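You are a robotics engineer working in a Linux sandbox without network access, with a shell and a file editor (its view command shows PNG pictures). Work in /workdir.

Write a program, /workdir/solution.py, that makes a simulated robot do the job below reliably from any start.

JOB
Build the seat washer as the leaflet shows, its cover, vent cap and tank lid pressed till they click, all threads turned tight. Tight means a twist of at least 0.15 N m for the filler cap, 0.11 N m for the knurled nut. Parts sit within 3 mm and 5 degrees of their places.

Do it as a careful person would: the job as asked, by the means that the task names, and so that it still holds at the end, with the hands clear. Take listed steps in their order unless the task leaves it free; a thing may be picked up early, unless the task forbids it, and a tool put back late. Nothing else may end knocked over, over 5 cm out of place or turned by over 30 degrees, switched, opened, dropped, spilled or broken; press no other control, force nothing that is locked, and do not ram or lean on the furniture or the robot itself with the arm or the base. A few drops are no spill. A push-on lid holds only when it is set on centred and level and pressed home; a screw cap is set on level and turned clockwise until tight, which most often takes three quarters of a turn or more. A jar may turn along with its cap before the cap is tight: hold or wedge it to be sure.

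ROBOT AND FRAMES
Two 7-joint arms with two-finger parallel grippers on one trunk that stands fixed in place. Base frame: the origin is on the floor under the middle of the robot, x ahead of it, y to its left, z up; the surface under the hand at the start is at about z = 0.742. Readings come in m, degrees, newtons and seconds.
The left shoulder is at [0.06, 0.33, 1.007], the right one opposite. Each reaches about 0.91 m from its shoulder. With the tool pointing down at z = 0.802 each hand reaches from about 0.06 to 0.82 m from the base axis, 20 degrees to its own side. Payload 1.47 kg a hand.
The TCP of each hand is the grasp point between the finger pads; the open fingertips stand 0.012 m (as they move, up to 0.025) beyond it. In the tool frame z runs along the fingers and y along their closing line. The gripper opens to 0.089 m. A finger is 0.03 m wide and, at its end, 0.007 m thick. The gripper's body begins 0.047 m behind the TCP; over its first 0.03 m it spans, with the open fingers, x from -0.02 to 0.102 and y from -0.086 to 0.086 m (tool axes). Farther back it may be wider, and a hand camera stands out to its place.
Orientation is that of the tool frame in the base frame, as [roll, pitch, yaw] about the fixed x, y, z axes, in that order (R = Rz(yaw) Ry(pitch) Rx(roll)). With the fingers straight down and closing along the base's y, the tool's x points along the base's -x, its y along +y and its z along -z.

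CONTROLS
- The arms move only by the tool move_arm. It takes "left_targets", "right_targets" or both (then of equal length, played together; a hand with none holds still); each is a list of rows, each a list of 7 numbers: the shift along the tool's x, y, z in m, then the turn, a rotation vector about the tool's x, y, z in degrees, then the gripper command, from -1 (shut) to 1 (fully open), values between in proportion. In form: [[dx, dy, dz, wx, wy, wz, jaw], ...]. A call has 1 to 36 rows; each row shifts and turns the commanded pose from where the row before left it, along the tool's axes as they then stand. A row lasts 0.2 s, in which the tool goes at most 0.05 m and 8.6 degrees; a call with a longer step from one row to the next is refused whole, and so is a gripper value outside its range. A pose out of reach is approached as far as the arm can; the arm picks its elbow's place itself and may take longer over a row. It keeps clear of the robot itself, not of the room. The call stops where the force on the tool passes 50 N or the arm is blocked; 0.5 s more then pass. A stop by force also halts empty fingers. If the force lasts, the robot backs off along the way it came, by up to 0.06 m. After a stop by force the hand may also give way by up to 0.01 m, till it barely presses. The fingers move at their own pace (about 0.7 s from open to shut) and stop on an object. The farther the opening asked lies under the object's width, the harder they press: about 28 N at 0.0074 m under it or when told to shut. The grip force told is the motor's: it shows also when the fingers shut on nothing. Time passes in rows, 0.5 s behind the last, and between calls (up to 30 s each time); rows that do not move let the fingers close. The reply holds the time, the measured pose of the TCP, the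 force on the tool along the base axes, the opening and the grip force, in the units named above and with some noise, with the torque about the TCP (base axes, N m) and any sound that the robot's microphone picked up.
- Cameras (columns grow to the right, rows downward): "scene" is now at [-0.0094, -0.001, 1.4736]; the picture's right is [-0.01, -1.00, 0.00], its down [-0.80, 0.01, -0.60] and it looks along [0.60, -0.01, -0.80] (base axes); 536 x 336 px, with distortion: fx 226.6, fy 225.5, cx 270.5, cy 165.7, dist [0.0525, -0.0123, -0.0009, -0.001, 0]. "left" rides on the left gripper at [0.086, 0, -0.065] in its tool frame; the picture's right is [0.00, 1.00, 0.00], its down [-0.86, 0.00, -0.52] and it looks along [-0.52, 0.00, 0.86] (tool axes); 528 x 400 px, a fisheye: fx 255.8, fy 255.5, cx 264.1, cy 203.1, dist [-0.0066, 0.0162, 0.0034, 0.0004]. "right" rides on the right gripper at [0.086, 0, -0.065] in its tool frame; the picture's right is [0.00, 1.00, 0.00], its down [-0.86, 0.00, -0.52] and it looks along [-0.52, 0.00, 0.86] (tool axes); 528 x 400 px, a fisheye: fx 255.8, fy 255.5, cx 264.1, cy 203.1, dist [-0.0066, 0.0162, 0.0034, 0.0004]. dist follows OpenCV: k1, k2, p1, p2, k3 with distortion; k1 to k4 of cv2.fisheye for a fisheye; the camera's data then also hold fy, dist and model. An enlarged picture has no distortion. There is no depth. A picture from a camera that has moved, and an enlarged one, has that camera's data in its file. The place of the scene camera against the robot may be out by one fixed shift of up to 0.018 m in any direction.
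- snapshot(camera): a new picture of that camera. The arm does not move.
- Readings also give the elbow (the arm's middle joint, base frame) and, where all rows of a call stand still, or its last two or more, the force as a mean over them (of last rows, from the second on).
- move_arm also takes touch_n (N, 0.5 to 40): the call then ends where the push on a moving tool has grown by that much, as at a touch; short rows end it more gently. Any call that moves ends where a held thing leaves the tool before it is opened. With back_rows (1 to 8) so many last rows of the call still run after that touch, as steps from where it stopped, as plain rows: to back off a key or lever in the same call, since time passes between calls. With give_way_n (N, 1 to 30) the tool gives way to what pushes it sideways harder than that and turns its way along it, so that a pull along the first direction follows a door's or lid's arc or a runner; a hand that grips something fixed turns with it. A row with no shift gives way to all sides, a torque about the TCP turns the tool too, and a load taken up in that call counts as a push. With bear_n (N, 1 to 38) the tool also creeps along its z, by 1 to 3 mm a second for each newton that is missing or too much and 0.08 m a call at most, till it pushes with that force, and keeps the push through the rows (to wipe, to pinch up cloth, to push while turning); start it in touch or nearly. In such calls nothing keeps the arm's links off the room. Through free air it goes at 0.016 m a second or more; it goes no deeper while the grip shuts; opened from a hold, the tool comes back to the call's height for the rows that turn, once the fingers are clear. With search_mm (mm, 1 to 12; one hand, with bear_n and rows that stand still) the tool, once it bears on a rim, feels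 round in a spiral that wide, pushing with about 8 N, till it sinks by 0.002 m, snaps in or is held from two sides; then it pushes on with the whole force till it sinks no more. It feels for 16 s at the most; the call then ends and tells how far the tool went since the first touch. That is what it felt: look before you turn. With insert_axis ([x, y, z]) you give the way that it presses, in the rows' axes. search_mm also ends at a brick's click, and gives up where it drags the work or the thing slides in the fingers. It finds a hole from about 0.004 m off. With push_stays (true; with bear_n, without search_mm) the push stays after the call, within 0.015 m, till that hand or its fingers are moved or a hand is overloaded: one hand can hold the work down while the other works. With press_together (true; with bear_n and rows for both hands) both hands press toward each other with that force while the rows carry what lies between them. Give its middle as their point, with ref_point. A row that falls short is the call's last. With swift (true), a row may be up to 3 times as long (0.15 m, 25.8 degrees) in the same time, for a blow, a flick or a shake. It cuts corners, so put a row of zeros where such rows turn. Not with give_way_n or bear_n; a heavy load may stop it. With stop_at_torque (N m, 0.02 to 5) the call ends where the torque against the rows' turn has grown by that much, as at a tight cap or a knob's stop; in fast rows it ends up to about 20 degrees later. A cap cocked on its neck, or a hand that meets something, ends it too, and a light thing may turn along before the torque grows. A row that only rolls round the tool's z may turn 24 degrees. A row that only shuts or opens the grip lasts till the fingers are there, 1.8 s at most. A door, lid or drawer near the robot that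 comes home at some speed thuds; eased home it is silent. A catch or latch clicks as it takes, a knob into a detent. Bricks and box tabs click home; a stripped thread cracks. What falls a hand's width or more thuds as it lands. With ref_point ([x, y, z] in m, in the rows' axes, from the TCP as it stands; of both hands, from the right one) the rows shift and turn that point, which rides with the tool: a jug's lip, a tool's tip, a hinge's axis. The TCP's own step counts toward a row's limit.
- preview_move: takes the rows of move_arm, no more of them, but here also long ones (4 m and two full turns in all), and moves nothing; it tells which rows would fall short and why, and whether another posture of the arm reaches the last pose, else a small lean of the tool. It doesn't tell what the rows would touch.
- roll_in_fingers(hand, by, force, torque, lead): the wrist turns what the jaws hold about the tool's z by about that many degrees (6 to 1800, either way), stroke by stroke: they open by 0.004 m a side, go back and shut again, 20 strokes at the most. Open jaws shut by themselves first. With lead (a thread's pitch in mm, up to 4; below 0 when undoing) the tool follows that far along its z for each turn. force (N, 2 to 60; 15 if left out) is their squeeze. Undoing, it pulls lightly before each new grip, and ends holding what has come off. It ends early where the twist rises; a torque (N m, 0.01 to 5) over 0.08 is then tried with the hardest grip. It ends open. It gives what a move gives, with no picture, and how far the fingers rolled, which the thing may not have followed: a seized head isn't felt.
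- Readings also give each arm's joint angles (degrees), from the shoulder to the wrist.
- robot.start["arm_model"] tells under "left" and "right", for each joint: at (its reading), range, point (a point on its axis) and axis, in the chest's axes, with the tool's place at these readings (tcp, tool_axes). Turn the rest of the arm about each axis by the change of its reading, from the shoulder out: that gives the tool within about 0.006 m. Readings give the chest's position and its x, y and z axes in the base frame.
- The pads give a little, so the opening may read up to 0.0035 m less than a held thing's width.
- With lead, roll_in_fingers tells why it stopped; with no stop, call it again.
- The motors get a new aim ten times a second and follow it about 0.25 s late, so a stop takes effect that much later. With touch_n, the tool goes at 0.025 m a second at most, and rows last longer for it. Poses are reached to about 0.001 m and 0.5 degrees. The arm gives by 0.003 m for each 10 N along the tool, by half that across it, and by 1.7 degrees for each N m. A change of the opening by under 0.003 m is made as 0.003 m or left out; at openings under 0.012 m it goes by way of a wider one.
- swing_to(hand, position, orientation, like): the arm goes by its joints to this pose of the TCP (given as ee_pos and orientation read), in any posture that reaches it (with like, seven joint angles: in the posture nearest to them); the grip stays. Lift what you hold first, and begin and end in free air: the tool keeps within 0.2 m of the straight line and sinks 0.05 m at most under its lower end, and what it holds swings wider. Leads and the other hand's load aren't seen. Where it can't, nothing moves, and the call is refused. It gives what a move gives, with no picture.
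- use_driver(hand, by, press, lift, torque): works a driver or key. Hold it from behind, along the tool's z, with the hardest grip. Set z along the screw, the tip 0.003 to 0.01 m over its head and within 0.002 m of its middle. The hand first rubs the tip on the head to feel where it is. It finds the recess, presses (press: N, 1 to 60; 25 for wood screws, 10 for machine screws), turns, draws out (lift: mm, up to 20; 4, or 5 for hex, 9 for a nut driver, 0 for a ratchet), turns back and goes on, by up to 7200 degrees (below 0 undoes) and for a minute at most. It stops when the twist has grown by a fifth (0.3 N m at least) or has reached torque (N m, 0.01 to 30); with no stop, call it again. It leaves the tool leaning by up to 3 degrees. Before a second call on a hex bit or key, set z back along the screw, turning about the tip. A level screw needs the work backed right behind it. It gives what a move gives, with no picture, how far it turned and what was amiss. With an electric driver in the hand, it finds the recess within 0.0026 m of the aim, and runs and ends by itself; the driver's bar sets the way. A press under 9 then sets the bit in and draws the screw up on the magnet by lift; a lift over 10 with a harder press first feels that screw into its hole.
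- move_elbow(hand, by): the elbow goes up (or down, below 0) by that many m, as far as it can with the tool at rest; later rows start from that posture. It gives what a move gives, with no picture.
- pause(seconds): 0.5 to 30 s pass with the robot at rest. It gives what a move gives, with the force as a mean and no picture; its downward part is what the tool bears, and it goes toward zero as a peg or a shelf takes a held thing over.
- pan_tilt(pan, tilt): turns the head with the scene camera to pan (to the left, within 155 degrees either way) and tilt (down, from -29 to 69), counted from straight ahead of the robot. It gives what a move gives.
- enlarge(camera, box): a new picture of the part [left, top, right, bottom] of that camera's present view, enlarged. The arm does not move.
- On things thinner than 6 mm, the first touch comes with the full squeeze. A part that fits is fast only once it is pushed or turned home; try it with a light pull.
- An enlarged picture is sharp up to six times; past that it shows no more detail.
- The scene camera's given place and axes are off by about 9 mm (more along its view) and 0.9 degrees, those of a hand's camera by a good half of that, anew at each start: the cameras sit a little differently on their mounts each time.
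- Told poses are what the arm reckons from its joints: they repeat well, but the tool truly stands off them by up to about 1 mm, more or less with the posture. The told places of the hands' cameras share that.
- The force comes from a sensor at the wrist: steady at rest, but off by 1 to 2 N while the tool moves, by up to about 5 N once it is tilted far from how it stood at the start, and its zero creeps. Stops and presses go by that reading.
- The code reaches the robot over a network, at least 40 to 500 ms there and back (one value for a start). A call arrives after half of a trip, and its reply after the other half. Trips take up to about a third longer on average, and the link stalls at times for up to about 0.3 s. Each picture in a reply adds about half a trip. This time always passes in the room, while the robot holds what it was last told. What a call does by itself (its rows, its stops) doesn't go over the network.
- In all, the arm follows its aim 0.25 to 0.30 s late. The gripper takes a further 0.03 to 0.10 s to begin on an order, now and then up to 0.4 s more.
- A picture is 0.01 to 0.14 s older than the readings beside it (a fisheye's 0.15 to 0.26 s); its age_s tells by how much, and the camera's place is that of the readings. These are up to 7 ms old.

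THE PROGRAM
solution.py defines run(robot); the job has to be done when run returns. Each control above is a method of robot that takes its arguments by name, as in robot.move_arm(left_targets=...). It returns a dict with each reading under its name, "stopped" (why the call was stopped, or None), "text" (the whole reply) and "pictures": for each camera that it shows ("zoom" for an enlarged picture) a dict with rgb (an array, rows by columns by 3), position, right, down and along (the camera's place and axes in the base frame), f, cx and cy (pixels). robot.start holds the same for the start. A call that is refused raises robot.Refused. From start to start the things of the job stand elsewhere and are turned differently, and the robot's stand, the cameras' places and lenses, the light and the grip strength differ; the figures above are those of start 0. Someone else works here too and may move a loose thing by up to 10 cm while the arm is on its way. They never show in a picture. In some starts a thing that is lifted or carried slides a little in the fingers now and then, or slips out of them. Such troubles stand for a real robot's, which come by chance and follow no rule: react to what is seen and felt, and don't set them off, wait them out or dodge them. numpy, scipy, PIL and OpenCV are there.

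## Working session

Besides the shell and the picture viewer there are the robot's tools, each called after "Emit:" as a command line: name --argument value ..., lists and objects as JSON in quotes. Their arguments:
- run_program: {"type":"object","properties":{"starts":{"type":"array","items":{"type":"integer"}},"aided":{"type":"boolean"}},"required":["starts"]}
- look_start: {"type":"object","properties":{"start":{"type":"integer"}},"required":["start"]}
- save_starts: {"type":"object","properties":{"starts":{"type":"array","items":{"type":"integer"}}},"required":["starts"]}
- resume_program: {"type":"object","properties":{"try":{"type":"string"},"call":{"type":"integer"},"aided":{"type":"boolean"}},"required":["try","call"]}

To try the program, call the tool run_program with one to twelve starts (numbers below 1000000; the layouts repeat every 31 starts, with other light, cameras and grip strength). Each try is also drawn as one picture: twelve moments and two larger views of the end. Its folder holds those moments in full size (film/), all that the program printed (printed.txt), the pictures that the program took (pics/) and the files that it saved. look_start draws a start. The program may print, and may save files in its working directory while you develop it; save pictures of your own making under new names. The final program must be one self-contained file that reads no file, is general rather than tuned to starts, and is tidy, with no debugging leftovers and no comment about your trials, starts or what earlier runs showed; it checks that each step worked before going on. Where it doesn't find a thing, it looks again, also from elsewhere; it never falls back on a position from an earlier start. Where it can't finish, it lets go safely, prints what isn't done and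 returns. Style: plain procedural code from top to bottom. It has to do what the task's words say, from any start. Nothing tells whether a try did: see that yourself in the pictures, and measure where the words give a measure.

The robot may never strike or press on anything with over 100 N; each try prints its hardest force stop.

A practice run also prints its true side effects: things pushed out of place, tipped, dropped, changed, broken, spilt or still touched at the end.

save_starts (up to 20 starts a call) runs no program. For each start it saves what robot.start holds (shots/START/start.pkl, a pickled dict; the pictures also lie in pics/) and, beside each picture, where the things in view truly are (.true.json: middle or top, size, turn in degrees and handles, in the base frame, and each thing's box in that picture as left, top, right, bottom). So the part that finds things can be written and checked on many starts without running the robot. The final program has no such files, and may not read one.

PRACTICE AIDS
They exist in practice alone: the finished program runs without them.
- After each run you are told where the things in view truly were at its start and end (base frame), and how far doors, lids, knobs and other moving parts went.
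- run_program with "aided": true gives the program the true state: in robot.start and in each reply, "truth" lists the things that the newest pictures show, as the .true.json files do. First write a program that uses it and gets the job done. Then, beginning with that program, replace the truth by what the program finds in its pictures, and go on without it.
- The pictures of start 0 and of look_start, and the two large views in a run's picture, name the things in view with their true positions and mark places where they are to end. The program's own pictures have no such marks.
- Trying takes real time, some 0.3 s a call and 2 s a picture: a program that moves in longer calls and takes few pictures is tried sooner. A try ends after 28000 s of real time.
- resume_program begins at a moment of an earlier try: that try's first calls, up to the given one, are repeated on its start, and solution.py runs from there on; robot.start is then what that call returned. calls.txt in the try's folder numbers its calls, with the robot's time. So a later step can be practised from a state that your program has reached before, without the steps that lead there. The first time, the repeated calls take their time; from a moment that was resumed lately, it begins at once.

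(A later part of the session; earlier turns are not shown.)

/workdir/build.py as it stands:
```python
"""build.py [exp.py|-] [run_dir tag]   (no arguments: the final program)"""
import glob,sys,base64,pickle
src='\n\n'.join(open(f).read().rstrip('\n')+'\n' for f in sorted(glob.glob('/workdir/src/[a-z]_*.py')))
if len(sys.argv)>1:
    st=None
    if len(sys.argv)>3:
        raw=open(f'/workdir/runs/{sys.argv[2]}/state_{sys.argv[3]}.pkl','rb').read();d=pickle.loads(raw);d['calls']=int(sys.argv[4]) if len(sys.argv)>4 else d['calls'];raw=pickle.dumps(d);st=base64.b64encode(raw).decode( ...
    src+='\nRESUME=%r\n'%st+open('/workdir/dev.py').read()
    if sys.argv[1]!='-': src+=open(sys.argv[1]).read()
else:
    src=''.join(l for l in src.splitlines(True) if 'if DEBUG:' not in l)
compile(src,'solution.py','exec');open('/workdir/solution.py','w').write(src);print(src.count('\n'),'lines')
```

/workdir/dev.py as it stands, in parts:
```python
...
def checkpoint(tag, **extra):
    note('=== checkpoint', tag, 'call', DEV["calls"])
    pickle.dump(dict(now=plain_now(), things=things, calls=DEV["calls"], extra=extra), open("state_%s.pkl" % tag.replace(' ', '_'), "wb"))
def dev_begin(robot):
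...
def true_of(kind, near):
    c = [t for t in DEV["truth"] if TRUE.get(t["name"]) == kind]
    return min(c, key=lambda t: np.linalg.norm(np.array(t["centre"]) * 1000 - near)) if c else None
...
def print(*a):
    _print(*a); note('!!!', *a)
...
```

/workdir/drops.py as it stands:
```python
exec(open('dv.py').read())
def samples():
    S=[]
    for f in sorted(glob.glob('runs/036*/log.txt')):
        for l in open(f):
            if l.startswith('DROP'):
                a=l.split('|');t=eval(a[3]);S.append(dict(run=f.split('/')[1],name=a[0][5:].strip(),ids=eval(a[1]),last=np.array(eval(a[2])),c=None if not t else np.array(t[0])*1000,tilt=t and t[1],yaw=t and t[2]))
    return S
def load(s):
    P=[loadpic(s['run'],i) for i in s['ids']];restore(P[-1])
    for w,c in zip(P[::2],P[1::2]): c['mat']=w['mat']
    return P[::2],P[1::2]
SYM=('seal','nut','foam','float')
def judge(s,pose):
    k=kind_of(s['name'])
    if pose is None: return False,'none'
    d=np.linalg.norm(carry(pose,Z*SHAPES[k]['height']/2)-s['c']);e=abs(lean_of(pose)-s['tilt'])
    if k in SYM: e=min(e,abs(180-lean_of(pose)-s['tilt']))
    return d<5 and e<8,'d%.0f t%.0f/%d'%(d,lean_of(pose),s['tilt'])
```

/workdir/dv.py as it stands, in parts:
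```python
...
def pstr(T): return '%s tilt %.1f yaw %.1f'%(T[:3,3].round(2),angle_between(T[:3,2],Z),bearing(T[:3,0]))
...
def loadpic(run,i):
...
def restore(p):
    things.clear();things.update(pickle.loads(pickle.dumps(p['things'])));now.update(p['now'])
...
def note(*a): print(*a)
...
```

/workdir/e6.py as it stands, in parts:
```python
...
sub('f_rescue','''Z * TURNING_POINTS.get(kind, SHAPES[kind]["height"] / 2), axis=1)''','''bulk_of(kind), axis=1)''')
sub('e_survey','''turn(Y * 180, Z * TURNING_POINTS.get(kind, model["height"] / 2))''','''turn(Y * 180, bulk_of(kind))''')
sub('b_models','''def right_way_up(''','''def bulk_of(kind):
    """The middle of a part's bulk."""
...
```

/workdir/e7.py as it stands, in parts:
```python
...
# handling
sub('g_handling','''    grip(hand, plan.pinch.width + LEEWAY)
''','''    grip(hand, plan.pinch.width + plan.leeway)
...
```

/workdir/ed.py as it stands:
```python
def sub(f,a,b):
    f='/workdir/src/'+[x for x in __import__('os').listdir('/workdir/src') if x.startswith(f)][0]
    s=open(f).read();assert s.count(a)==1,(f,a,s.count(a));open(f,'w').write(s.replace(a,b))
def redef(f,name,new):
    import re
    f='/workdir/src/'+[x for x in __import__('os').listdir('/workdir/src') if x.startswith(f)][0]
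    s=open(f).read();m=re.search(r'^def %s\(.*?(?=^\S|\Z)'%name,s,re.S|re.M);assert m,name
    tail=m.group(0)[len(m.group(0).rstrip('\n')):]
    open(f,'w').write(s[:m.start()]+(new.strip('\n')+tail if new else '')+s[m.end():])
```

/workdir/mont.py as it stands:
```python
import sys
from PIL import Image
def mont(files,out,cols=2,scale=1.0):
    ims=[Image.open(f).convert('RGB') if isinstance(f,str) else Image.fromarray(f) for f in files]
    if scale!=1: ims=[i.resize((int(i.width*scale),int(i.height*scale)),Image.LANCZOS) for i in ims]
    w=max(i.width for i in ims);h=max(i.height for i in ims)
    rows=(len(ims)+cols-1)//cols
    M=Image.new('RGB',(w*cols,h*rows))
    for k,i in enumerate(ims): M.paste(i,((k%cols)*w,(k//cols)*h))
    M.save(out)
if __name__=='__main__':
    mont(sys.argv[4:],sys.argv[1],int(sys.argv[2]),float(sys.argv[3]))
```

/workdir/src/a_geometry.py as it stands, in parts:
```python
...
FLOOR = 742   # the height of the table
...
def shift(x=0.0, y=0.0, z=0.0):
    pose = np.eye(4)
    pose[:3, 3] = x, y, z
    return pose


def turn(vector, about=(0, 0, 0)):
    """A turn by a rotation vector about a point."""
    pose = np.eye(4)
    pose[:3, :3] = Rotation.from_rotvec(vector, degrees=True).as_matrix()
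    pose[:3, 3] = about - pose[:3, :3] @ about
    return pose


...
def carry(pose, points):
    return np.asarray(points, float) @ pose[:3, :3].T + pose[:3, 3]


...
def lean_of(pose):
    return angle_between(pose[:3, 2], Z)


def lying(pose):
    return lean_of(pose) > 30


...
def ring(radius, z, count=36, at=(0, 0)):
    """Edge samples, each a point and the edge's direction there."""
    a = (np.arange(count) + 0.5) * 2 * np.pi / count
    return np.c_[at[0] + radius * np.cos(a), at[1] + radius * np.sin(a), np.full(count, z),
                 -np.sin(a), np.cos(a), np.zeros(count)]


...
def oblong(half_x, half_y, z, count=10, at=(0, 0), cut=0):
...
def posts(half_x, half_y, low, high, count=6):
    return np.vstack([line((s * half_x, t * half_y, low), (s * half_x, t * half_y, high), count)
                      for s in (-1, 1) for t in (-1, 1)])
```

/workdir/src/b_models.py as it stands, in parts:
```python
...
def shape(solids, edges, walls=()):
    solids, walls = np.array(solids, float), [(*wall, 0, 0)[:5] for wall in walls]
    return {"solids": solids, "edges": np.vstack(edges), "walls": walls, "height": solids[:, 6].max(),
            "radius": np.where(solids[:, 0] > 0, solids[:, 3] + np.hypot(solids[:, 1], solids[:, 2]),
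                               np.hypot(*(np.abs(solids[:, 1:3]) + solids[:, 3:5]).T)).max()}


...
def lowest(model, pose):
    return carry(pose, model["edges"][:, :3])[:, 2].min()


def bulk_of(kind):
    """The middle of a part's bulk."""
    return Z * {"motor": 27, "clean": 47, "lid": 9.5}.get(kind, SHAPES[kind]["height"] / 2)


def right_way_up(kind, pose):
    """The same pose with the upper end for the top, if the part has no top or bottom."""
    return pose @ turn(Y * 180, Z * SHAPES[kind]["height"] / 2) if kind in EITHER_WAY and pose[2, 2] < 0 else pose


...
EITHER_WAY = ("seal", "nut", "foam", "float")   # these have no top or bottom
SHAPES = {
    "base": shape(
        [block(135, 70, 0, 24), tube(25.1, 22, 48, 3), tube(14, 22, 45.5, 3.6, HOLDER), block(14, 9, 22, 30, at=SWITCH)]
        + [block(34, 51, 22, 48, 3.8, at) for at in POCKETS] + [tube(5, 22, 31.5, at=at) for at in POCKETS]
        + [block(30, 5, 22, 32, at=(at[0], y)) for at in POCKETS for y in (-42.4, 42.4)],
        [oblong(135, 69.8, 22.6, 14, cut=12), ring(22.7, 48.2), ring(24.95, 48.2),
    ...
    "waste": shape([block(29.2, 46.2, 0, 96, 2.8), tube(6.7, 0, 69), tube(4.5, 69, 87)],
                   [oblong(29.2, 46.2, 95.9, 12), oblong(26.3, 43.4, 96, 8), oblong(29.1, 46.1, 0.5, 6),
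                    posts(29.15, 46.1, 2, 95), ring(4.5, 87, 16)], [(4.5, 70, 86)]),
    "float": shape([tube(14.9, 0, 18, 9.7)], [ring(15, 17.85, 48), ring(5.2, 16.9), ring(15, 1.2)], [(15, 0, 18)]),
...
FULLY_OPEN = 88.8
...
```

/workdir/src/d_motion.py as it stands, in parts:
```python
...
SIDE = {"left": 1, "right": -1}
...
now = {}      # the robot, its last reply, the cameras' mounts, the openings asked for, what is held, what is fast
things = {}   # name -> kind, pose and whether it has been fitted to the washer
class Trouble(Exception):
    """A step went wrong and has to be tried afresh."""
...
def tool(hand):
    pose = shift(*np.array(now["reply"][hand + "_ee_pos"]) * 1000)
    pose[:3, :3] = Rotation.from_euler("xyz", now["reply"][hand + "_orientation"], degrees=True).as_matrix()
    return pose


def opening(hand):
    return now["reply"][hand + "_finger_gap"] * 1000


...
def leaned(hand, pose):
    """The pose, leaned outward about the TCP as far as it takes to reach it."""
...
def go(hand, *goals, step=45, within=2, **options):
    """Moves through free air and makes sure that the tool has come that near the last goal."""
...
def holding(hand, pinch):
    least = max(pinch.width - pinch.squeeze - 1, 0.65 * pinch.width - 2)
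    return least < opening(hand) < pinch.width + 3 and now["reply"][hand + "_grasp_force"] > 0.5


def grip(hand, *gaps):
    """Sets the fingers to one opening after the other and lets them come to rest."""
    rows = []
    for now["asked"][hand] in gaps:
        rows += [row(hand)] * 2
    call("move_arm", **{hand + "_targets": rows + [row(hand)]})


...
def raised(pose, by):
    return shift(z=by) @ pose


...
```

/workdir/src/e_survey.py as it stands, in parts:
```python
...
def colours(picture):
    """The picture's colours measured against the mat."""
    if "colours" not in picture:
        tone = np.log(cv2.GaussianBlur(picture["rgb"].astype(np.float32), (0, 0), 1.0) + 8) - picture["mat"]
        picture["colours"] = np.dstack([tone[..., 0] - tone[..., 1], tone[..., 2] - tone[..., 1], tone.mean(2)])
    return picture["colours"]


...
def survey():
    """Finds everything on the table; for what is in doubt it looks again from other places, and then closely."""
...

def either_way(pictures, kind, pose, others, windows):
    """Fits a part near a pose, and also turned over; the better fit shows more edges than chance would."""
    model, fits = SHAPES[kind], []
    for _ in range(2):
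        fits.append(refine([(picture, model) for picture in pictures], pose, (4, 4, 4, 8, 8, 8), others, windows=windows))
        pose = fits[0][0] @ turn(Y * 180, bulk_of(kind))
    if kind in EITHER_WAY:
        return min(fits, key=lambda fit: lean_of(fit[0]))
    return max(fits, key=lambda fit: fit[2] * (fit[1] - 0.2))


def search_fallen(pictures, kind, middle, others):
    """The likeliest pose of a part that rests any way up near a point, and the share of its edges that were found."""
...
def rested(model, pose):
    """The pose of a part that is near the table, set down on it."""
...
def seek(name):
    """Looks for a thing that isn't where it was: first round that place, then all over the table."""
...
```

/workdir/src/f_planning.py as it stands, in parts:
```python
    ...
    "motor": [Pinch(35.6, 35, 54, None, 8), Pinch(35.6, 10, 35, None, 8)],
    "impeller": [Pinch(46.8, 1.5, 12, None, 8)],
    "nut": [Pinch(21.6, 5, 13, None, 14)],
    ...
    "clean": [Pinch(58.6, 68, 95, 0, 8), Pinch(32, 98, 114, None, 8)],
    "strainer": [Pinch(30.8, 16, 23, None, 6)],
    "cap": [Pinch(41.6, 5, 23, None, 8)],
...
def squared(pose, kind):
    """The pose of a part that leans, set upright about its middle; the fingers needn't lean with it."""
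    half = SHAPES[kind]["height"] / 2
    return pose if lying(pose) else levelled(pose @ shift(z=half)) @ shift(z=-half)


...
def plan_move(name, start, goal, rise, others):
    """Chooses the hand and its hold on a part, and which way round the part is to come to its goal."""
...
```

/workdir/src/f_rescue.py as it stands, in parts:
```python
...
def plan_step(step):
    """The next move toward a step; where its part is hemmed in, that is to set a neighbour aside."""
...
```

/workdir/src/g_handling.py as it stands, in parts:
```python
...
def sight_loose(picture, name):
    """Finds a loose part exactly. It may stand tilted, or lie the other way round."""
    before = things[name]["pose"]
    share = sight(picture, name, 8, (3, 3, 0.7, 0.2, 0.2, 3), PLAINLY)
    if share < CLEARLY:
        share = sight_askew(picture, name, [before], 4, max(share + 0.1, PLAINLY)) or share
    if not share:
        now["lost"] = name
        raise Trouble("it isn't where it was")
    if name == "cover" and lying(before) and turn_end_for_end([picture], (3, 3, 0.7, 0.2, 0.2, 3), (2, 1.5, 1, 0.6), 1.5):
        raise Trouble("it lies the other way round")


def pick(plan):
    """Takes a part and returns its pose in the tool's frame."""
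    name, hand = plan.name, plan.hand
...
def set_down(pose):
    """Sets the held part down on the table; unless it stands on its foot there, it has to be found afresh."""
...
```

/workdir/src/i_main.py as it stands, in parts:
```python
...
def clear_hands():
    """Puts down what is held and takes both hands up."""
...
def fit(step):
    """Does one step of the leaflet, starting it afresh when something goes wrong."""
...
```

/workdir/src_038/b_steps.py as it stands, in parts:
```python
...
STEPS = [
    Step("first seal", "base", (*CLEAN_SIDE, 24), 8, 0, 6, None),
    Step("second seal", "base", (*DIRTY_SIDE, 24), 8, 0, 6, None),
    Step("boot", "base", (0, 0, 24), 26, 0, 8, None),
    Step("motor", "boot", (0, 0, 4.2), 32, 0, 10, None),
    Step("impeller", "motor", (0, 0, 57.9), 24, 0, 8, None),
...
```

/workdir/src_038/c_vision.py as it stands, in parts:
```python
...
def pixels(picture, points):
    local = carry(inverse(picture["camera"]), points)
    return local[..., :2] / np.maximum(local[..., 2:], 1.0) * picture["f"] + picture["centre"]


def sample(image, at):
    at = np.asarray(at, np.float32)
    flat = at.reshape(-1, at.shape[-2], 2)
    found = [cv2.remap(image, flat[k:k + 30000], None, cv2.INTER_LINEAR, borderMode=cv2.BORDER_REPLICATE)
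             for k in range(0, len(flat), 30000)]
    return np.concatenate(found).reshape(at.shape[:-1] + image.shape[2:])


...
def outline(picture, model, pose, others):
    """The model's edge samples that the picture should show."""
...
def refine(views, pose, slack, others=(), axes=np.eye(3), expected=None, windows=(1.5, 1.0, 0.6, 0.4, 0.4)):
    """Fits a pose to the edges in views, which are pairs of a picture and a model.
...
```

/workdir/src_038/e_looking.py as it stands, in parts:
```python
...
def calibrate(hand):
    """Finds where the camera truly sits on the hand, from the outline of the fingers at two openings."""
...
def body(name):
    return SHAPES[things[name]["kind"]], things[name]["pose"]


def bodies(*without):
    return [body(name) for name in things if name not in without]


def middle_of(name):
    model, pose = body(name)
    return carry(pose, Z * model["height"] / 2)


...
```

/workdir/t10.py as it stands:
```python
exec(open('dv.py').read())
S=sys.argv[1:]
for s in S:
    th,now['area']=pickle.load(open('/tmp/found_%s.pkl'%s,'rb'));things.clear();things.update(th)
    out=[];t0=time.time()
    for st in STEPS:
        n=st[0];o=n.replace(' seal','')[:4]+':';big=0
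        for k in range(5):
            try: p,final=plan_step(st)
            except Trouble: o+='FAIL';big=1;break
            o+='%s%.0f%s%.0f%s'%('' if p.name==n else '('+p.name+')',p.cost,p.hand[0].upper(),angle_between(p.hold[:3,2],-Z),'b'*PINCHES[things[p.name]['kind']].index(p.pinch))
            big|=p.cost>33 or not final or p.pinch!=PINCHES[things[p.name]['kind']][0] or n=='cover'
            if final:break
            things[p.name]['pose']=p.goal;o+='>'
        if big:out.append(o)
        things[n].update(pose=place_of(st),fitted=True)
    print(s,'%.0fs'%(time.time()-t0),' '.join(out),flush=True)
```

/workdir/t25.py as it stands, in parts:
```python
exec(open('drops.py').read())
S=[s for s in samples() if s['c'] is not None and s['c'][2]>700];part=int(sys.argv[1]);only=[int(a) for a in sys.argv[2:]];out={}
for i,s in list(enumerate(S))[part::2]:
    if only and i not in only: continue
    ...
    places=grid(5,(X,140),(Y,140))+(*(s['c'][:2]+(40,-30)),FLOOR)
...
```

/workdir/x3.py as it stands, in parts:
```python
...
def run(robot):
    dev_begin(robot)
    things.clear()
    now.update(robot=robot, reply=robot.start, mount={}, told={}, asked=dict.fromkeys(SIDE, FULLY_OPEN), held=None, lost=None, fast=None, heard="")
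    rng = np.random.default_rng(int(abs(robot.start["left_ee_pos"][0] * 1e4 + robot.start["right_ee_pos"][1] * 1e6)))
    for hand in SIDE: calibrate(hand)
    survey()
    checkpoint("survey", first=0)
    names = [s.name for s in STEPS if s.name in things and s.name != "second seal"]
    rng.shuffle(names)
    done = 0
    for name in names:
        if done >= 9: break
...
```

```bash
cd /workdir; cat > e8.py <<'E'
exec(open('ed.py').read())
sub('b_models','''oblong(29.1, 46.1, 0.5, 6),
                    posts(29.15, 46.1, 2, 95), ring(4.5, 87, 16)], [(4.5, 70, 86)]),''','''oblong(29.1, 46.1, 0.5, 6),
                    oblong(29.2, 46.2, 3.4, 8), posts(29.15, 46.1, 2, 95), ring(4.5, 87, 16)], [(4.5, 70, 86)]),''')
sub('b_models','''def right_way_up(kind, pose):
    """The same pose with the upper end for the top, if the part has no top or bottom."""
    return pose @ turn(Y * 180, Z * SHAPES[kind]["height"] / 2) if kind in EITHER_WAY and pose[2, 2] < 0 else pose
''','''def turned_over(kind, pose):
    return pose @ turn(Y * 180, bulk_of(kind))


def right_way_up(kind, pose):
    """The same pose with the upper end for the top, if the part has no top or bottom."""
    return turned_over(kind, pose) if kind in EITHER_WAY and pose[2, 2] < 0 else pose
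''')
redef('e_survey','either_way','''
def rod_votes(pictures, pose):
    """How many pictures show the white tip of the waste tank's rod where it should be seen, less how many don't."""
    tip, votes = shape(SHAPES["waste"]["solids"], [ring(2, 87.3, 12)]), 0
    for picture in pictures:
        if len(outline(picture, tip, pose, [])) > 8:
            on_it, round_it = (np.median(sample(colours(picture), pixels(picture, carry(pose, ring(radius, 87)[:, :3])))[:, 2])
                               for radius in (2, 13))
            votes += 1 if on_it > round_it + 0.36 else -1
    return votes


def either_way(pictures, kind, pose, others, windows):
    """Fits a part near a pose, and also turned over; the better fit shows more edges than chance would."""
    fits = []
    for _ in range(2):
        fits.append(refine([(picture, SHAPES[kind]) for picture in pictures], pose, (4, 4, 4, 8, 8, 8), others, windows=windows))
        pose = turned_over(kind, fits[0][0])
    if kind in EITHER_WAY:
        return min(fits, key=lambda fit: lean_of(fit[0]))
    if kind == "waste":
        return max(fits, key=lambda fit: fit[1] + 0.1 * rod_votes(pictures, fit[0]))
    return max(fits, key=lambda fit: fit[2] * (fit[1] - 0.2))
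''')
sub('g_handling','''        raise Trouble("it lies the other way round")
''','''        raise Trouble("it lies the other way round")
    if name == "waste" and rod_votes([picture], things[name]["pose"]) < 0:
        things[name]["pose"] = turned_over(name, things[name]["pose"])
        raise Trouble("it is the other way up")
''')
E
python3 e8.py; python3 build.py -; export OMP_NUM_THREADS=1; python3 t25.py 0 2 28 48 56 & python3 t25.py 1 67; wait
cat > t53.py <<'E'
exec(open('dv.py').read())
for ids,mid in (((450,453,456),(573,-299,809)),((459,462,465),(626,-342,834))):
    P=[loadpic('038_start70',i) for i in ids];restore(P[-1])
    s,pose=search_fallen(P,'waste',np.array(mid,float),bodies('waste'));print(round(s,2),pstr(pose))
    if s>.6:
        things['waste']['pose']=rested(SHAPES['waste'],pose);step=[x for x in STEPS if x.name=='waste'][0];now['failed']=[]
        for _ in range(4):
            try: plan,final=plan_step(step)
            except Trouble: print('NONE');break
            print(plan.name,'%.0f'%plan.cost,final,plan.pinch.width,plan.back,'%.0f'%lean_of(plan.goal))
            if final:break
            things[plan.name]['pose']=raised(plan.goal,FLOOR-lowest(body(plan.name)[0],plan.goal))
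E
python3 t53.py
```

```text
2126 lines
2 waste rank0 st0.45 d16 OK 0.73 d2 t98/99 z786 51s
67 waste rank0 st0.46 d53 OK 0.62 d3 t90/90 z771 54s
28 waste rank0 st0.43 d74 OK 0.74 d3 t95/95 z778 57s
48 waste rank0 st0.59 d23 OK 0.83 d1 t0/0 z790 52s
56 waste rank1 st0.35 d44 OK 0.87 d2 t0/0 z838 51s
0.62 [ 532.16 -313.22  789.11] tilt 76.0 yaw 91.0
waste 37 False 9 30 0
waste 8 True 59 0 0
0.79 [ 557.49 -261.41  831.75] tilt 125.8 yaw -87.5
NONE
```

```bash
cd /workdir; for r in runs/028* runs/03[4578]*; do grep -H '!!!.*slipped' $r/log.txt | sed 's/runs.//; s/.log.txt//' | tr '\n' ';'; done | tr ';' '\n'; echo; ls -d runs/028* runs/03[4578]* | wc -l; grep -h 'PLAN waste final' runs/03[578]*/log.txt | awk '{print $7}' | sort | uniq -c
```

```text
028_start3:!!! boot: it slipped out of the fingers
034_start1:!!! waste: it slipped out of the fingers
034_start6:!!! boot: it slipped out of the fingers
034_start7:!!! foam: it slipped out of the fingers
034_start7:!!! lid: it slipped out of the fingers
034_start9:!!! foam: it slipped out of the fingers
035_start11:!!! first seal: it slipped out of the fingers
035_start12:!!! first seal: it slipped out of the fingers
035_start34:!!! boot: it slipped out of the fingers
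035_start40:!!! nut: it slipped out of the fingers
037_start11:!!! first seal: it slipped out of the fingers
037_start11:!!! foam: it slipped out of the fingers
037_start11:!!! lid: it slipped out of the fingers
037_start37:!!! nut: it slipped out of the fingers
037_start40:!!! motor: it slipped out of the fingers
037_start40:!!! nut: it slipped out of the fingers
037_start40:!!! waste: it slipped out of the fingers
037_start6:!!! boot: it slipped out of the fingers
037_start6:!!! motor: it slipped out of the fingers
038_start41:!!! first seal: it slipped out of the fingers
038_start41:!!! foam: it slipped out of the fingers
038_start41:!!! foam: it slipped out of the fingers
038_start41:!!! foam: it slipped out of the fingers
038_start41:!!! foam: it slipped out of the fingers
038_start46:!!! nozzle: it slipped out of the fingers
038_start70:!!! waste: it slipped out of the fingers
038_start93:!!! foam: it slipped out of the fingers
038_start93:!!! cap: it slipped out of the fingers
038_start93:!!! cap: it slipped out of the fingers
038_start94:!!! float: it slipped out of the fingers

48
     13 59
     28 9
```

```bash
cd /workdir; cat > e9.py <<'E'
exec(open('ed.py').read())
redef('e_survey','either_way','''
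def either_way(pictures, kind, pose, others, windows):
    """Fits a part near a pose, and also turned over; the better fit shows more edges than chance would."""
    views, slack = [(picture, SHAPES[kind]) for picture in pictures], (4, 4, 4, 8, 8, 8)
    fit = refine(views, pose, slack, others, windows=windows)
    if kind == "waste":   # it is as wide as it is high
        fits = [refine(views, fit[0] @ turn(X * angle, bulk_of(kind)), slack, others, windows=windows) for angle in (90, 180, 270)]
        return max([fit, *fits], key=lambda fit: fit[1] + 0.1 * rod_votes(pictures, fit[0]))
    fits = [fit, refine(views, turned_over(kind, fit[0]), slack, others, windows=windows)]
    return max(fits, key=lambda fit: -lean_of(fit[0]) if kind in EITHER_WAY else fit[2] * (fit[1] - 0.2))
''')
E
python3 e9.py; cat > x6.py <<'E'

def run(robot):
    dev_begin(robot)
    things.clear()
    now.update(robot=robot, reply=robot.start, mount={}, mat={}, told={}, failed=[],
               asked=dict.fromkeys(SIDE, FULLY_OPEN), step=None, held=None, lost=None, fast=set(), catches=0)
    rng = np.random.default_rng(SEED + int(abs(robot.start["left_ee_pos"][0] * 1e4 + robot.start["right_ee_pos"][1] * 1e6)))
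    for hand in SIDE: calibrate(hand)
    survey()
    names = list(POOL); rng.shuffle(names); done = 0
    for name in names:
        if done >= DROPS: break
        step = [s for s in STEPS if s.name == name][0]
        try:
            clear_hands(); now.update(lost=None, failed=[], step=name)
            if name not in things: continue
            start = things[name]["pose"]
            plan = plan_move(name, start, start if not lying(start) else shift(*middle_of(name)[:2], FLOOR), 20, bodies(name))
            if plan.cost > 45: continue
            pick(plan); hand = plan.hand
            a = tool(hand); go(hand, leaned(hand, raised(a, 30)), step=15, within=99)
            top = leaned(hand, raised(a, rng.uniform(125, 145)))
            target = things["base"]["pose"][:3, 3]
            d = (target - a[:3, 3])[:2]; share = rng.uniform(0.1, 1) * max(1 - 110 / np.linalg.norm(d), 0.1)
            end = shift(*d * share) @ top
            end = leaned(hand, turn(end[:3, 1] * rng.choice([-1, 1]) * rng.uniform(10, 40), end[:3, 3]) @ end)
            go(hand, top, end, within=99)
            grip(hand, opening(hand) + 14); grip(hand, plan.pinch.width - plan.pinch.squeeze)
            if holding(hand, plan.pinch): continue
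            done += 1
        except (Trouble, robot.Refused) as e:
            note("!!! (setup)", name, e); continue
        first, moves, t0, result = None, [], now["reply"]["clock"], "LOOP"
        checkpoint("drop_" + name, first=STEPS.index(step))
        for _ in range(6):
            try:
                clear_hands()
                if now["lost"]: seek(now["lost"])
                now["lost"] = None
                t = true_of(name, middle_of(name))
                if first is None: first = t and (t["centre"], t["tilt"])
                for _ in range(5):
                    plan, final = plan_step(step)
                    if final: break
                    moves.append('%s%.0f>%.0f' % ('' if plan.name == name else plan.name + ':', lean_of(plan.start), lean_of(plan.goal)))
                    pick(plan); set_down(plan.goal)
                    if now["lost"]:
                        seek(plan.name); now["lost"] = None
                else: break
                if moves:
                    pick(plan); set_down(rested(SHAPES[name], squared(now["held"].start, name)) if not lying(plan.start) else plan.start)
                    now["lost"] = None
                result = "OK"; break
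            except (Trouble, robot.Refused) as e:
                note("!!!", name, e); moves.append('[%s]' % e); result = "FAIL"
                if moves[-2:] == ['[no hand can get at it]'] * 2: break
            except Exception:
                note(traceback.format_exc()); result = "CRASH"; break
        t = true_of(name, middle_of(name))
        note("RESULT", result, name, first, ' '.join(moves), '-> tilt', t and t["tilt"], 'mine %.0f' % lean_of(things[name]["pose"]), '%.0fs' % (now["reply"]["clock"] - t0))
    try: clear_hands()
    except Trouble: pass
SEED, DROPS = 0, 4
POOL = ["waste", "clean", "nozzle", "motor", "boot", "cap", "strainer", "float", "nut", "impeller", "vent", "lid", "cover", "foam"]
E
python3 build.py x6.py; export OMP_NUM_THREADS=1; python3 t53.py & python3 t10.py $(ls /tmp/found_* | sed 's/.*found_//; s/.pkl//' | head -12); wait
```

```text
2188 lines
026_start0 9s cove:7R0 wast:15R0b
026_start1 12s firs:29R0>29L8 seco:26L0>26R0 cove:19R60 clea:22L12b wast:25R12b nozz:18R0b>18L8
026_start10 8s cove:7R0 clea:16L0b wast:19R0b
026_start11 9s firs:25L12>25L0 cove:18L60 clea:14L0b
0.74 [ 557.12 -260.8   830.2 ] tilt 124.3 yaw 91.9
NONE
0.82 [ 557.44 -261.29  830.89] tilt 125.4 yaw -87.8
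NONE
Traceback (most recent call last):
  File "/workdir/t10.py", line 11, in <module>
    o+='%s%.0f%s%.0f%s'%('' if p.name==n else '('+p.name+')',p.cost,p.hand[0].upper(),angle_between(p.hold[:3,2],-Z),'b'*PINCHES[things[p.name]['kind']].index(p.pinch))
                                                                                                                         ~~~~~~~~~~~~~~~~~~~~~~~~~~~~~~~~~~~~~^^^^^^^^^
ValueError: Pinch(width=58, low=0, high=97, closing=None, squeeze=8, breadth=0, offset=0) is not in list
```

```bash
cd /workdir; sed -i "s/'b'\*PINCHES\[things\[p.name\]\['kind'\]\].index(p.pinch))/'RESCUE' if p.rescue else 'b'*PINCHES[things[p.name]['kind']].index(p.pinch))/" t10.py; export OMP_NUM_THREADS=1; nohup python3 t10.py $(ls /tmp/found_* | sed 's/.*found_//; s/.pkl//') > /tmp/t10.txt 2>&1 &
cd /workdir
```

```text
(no output)
```

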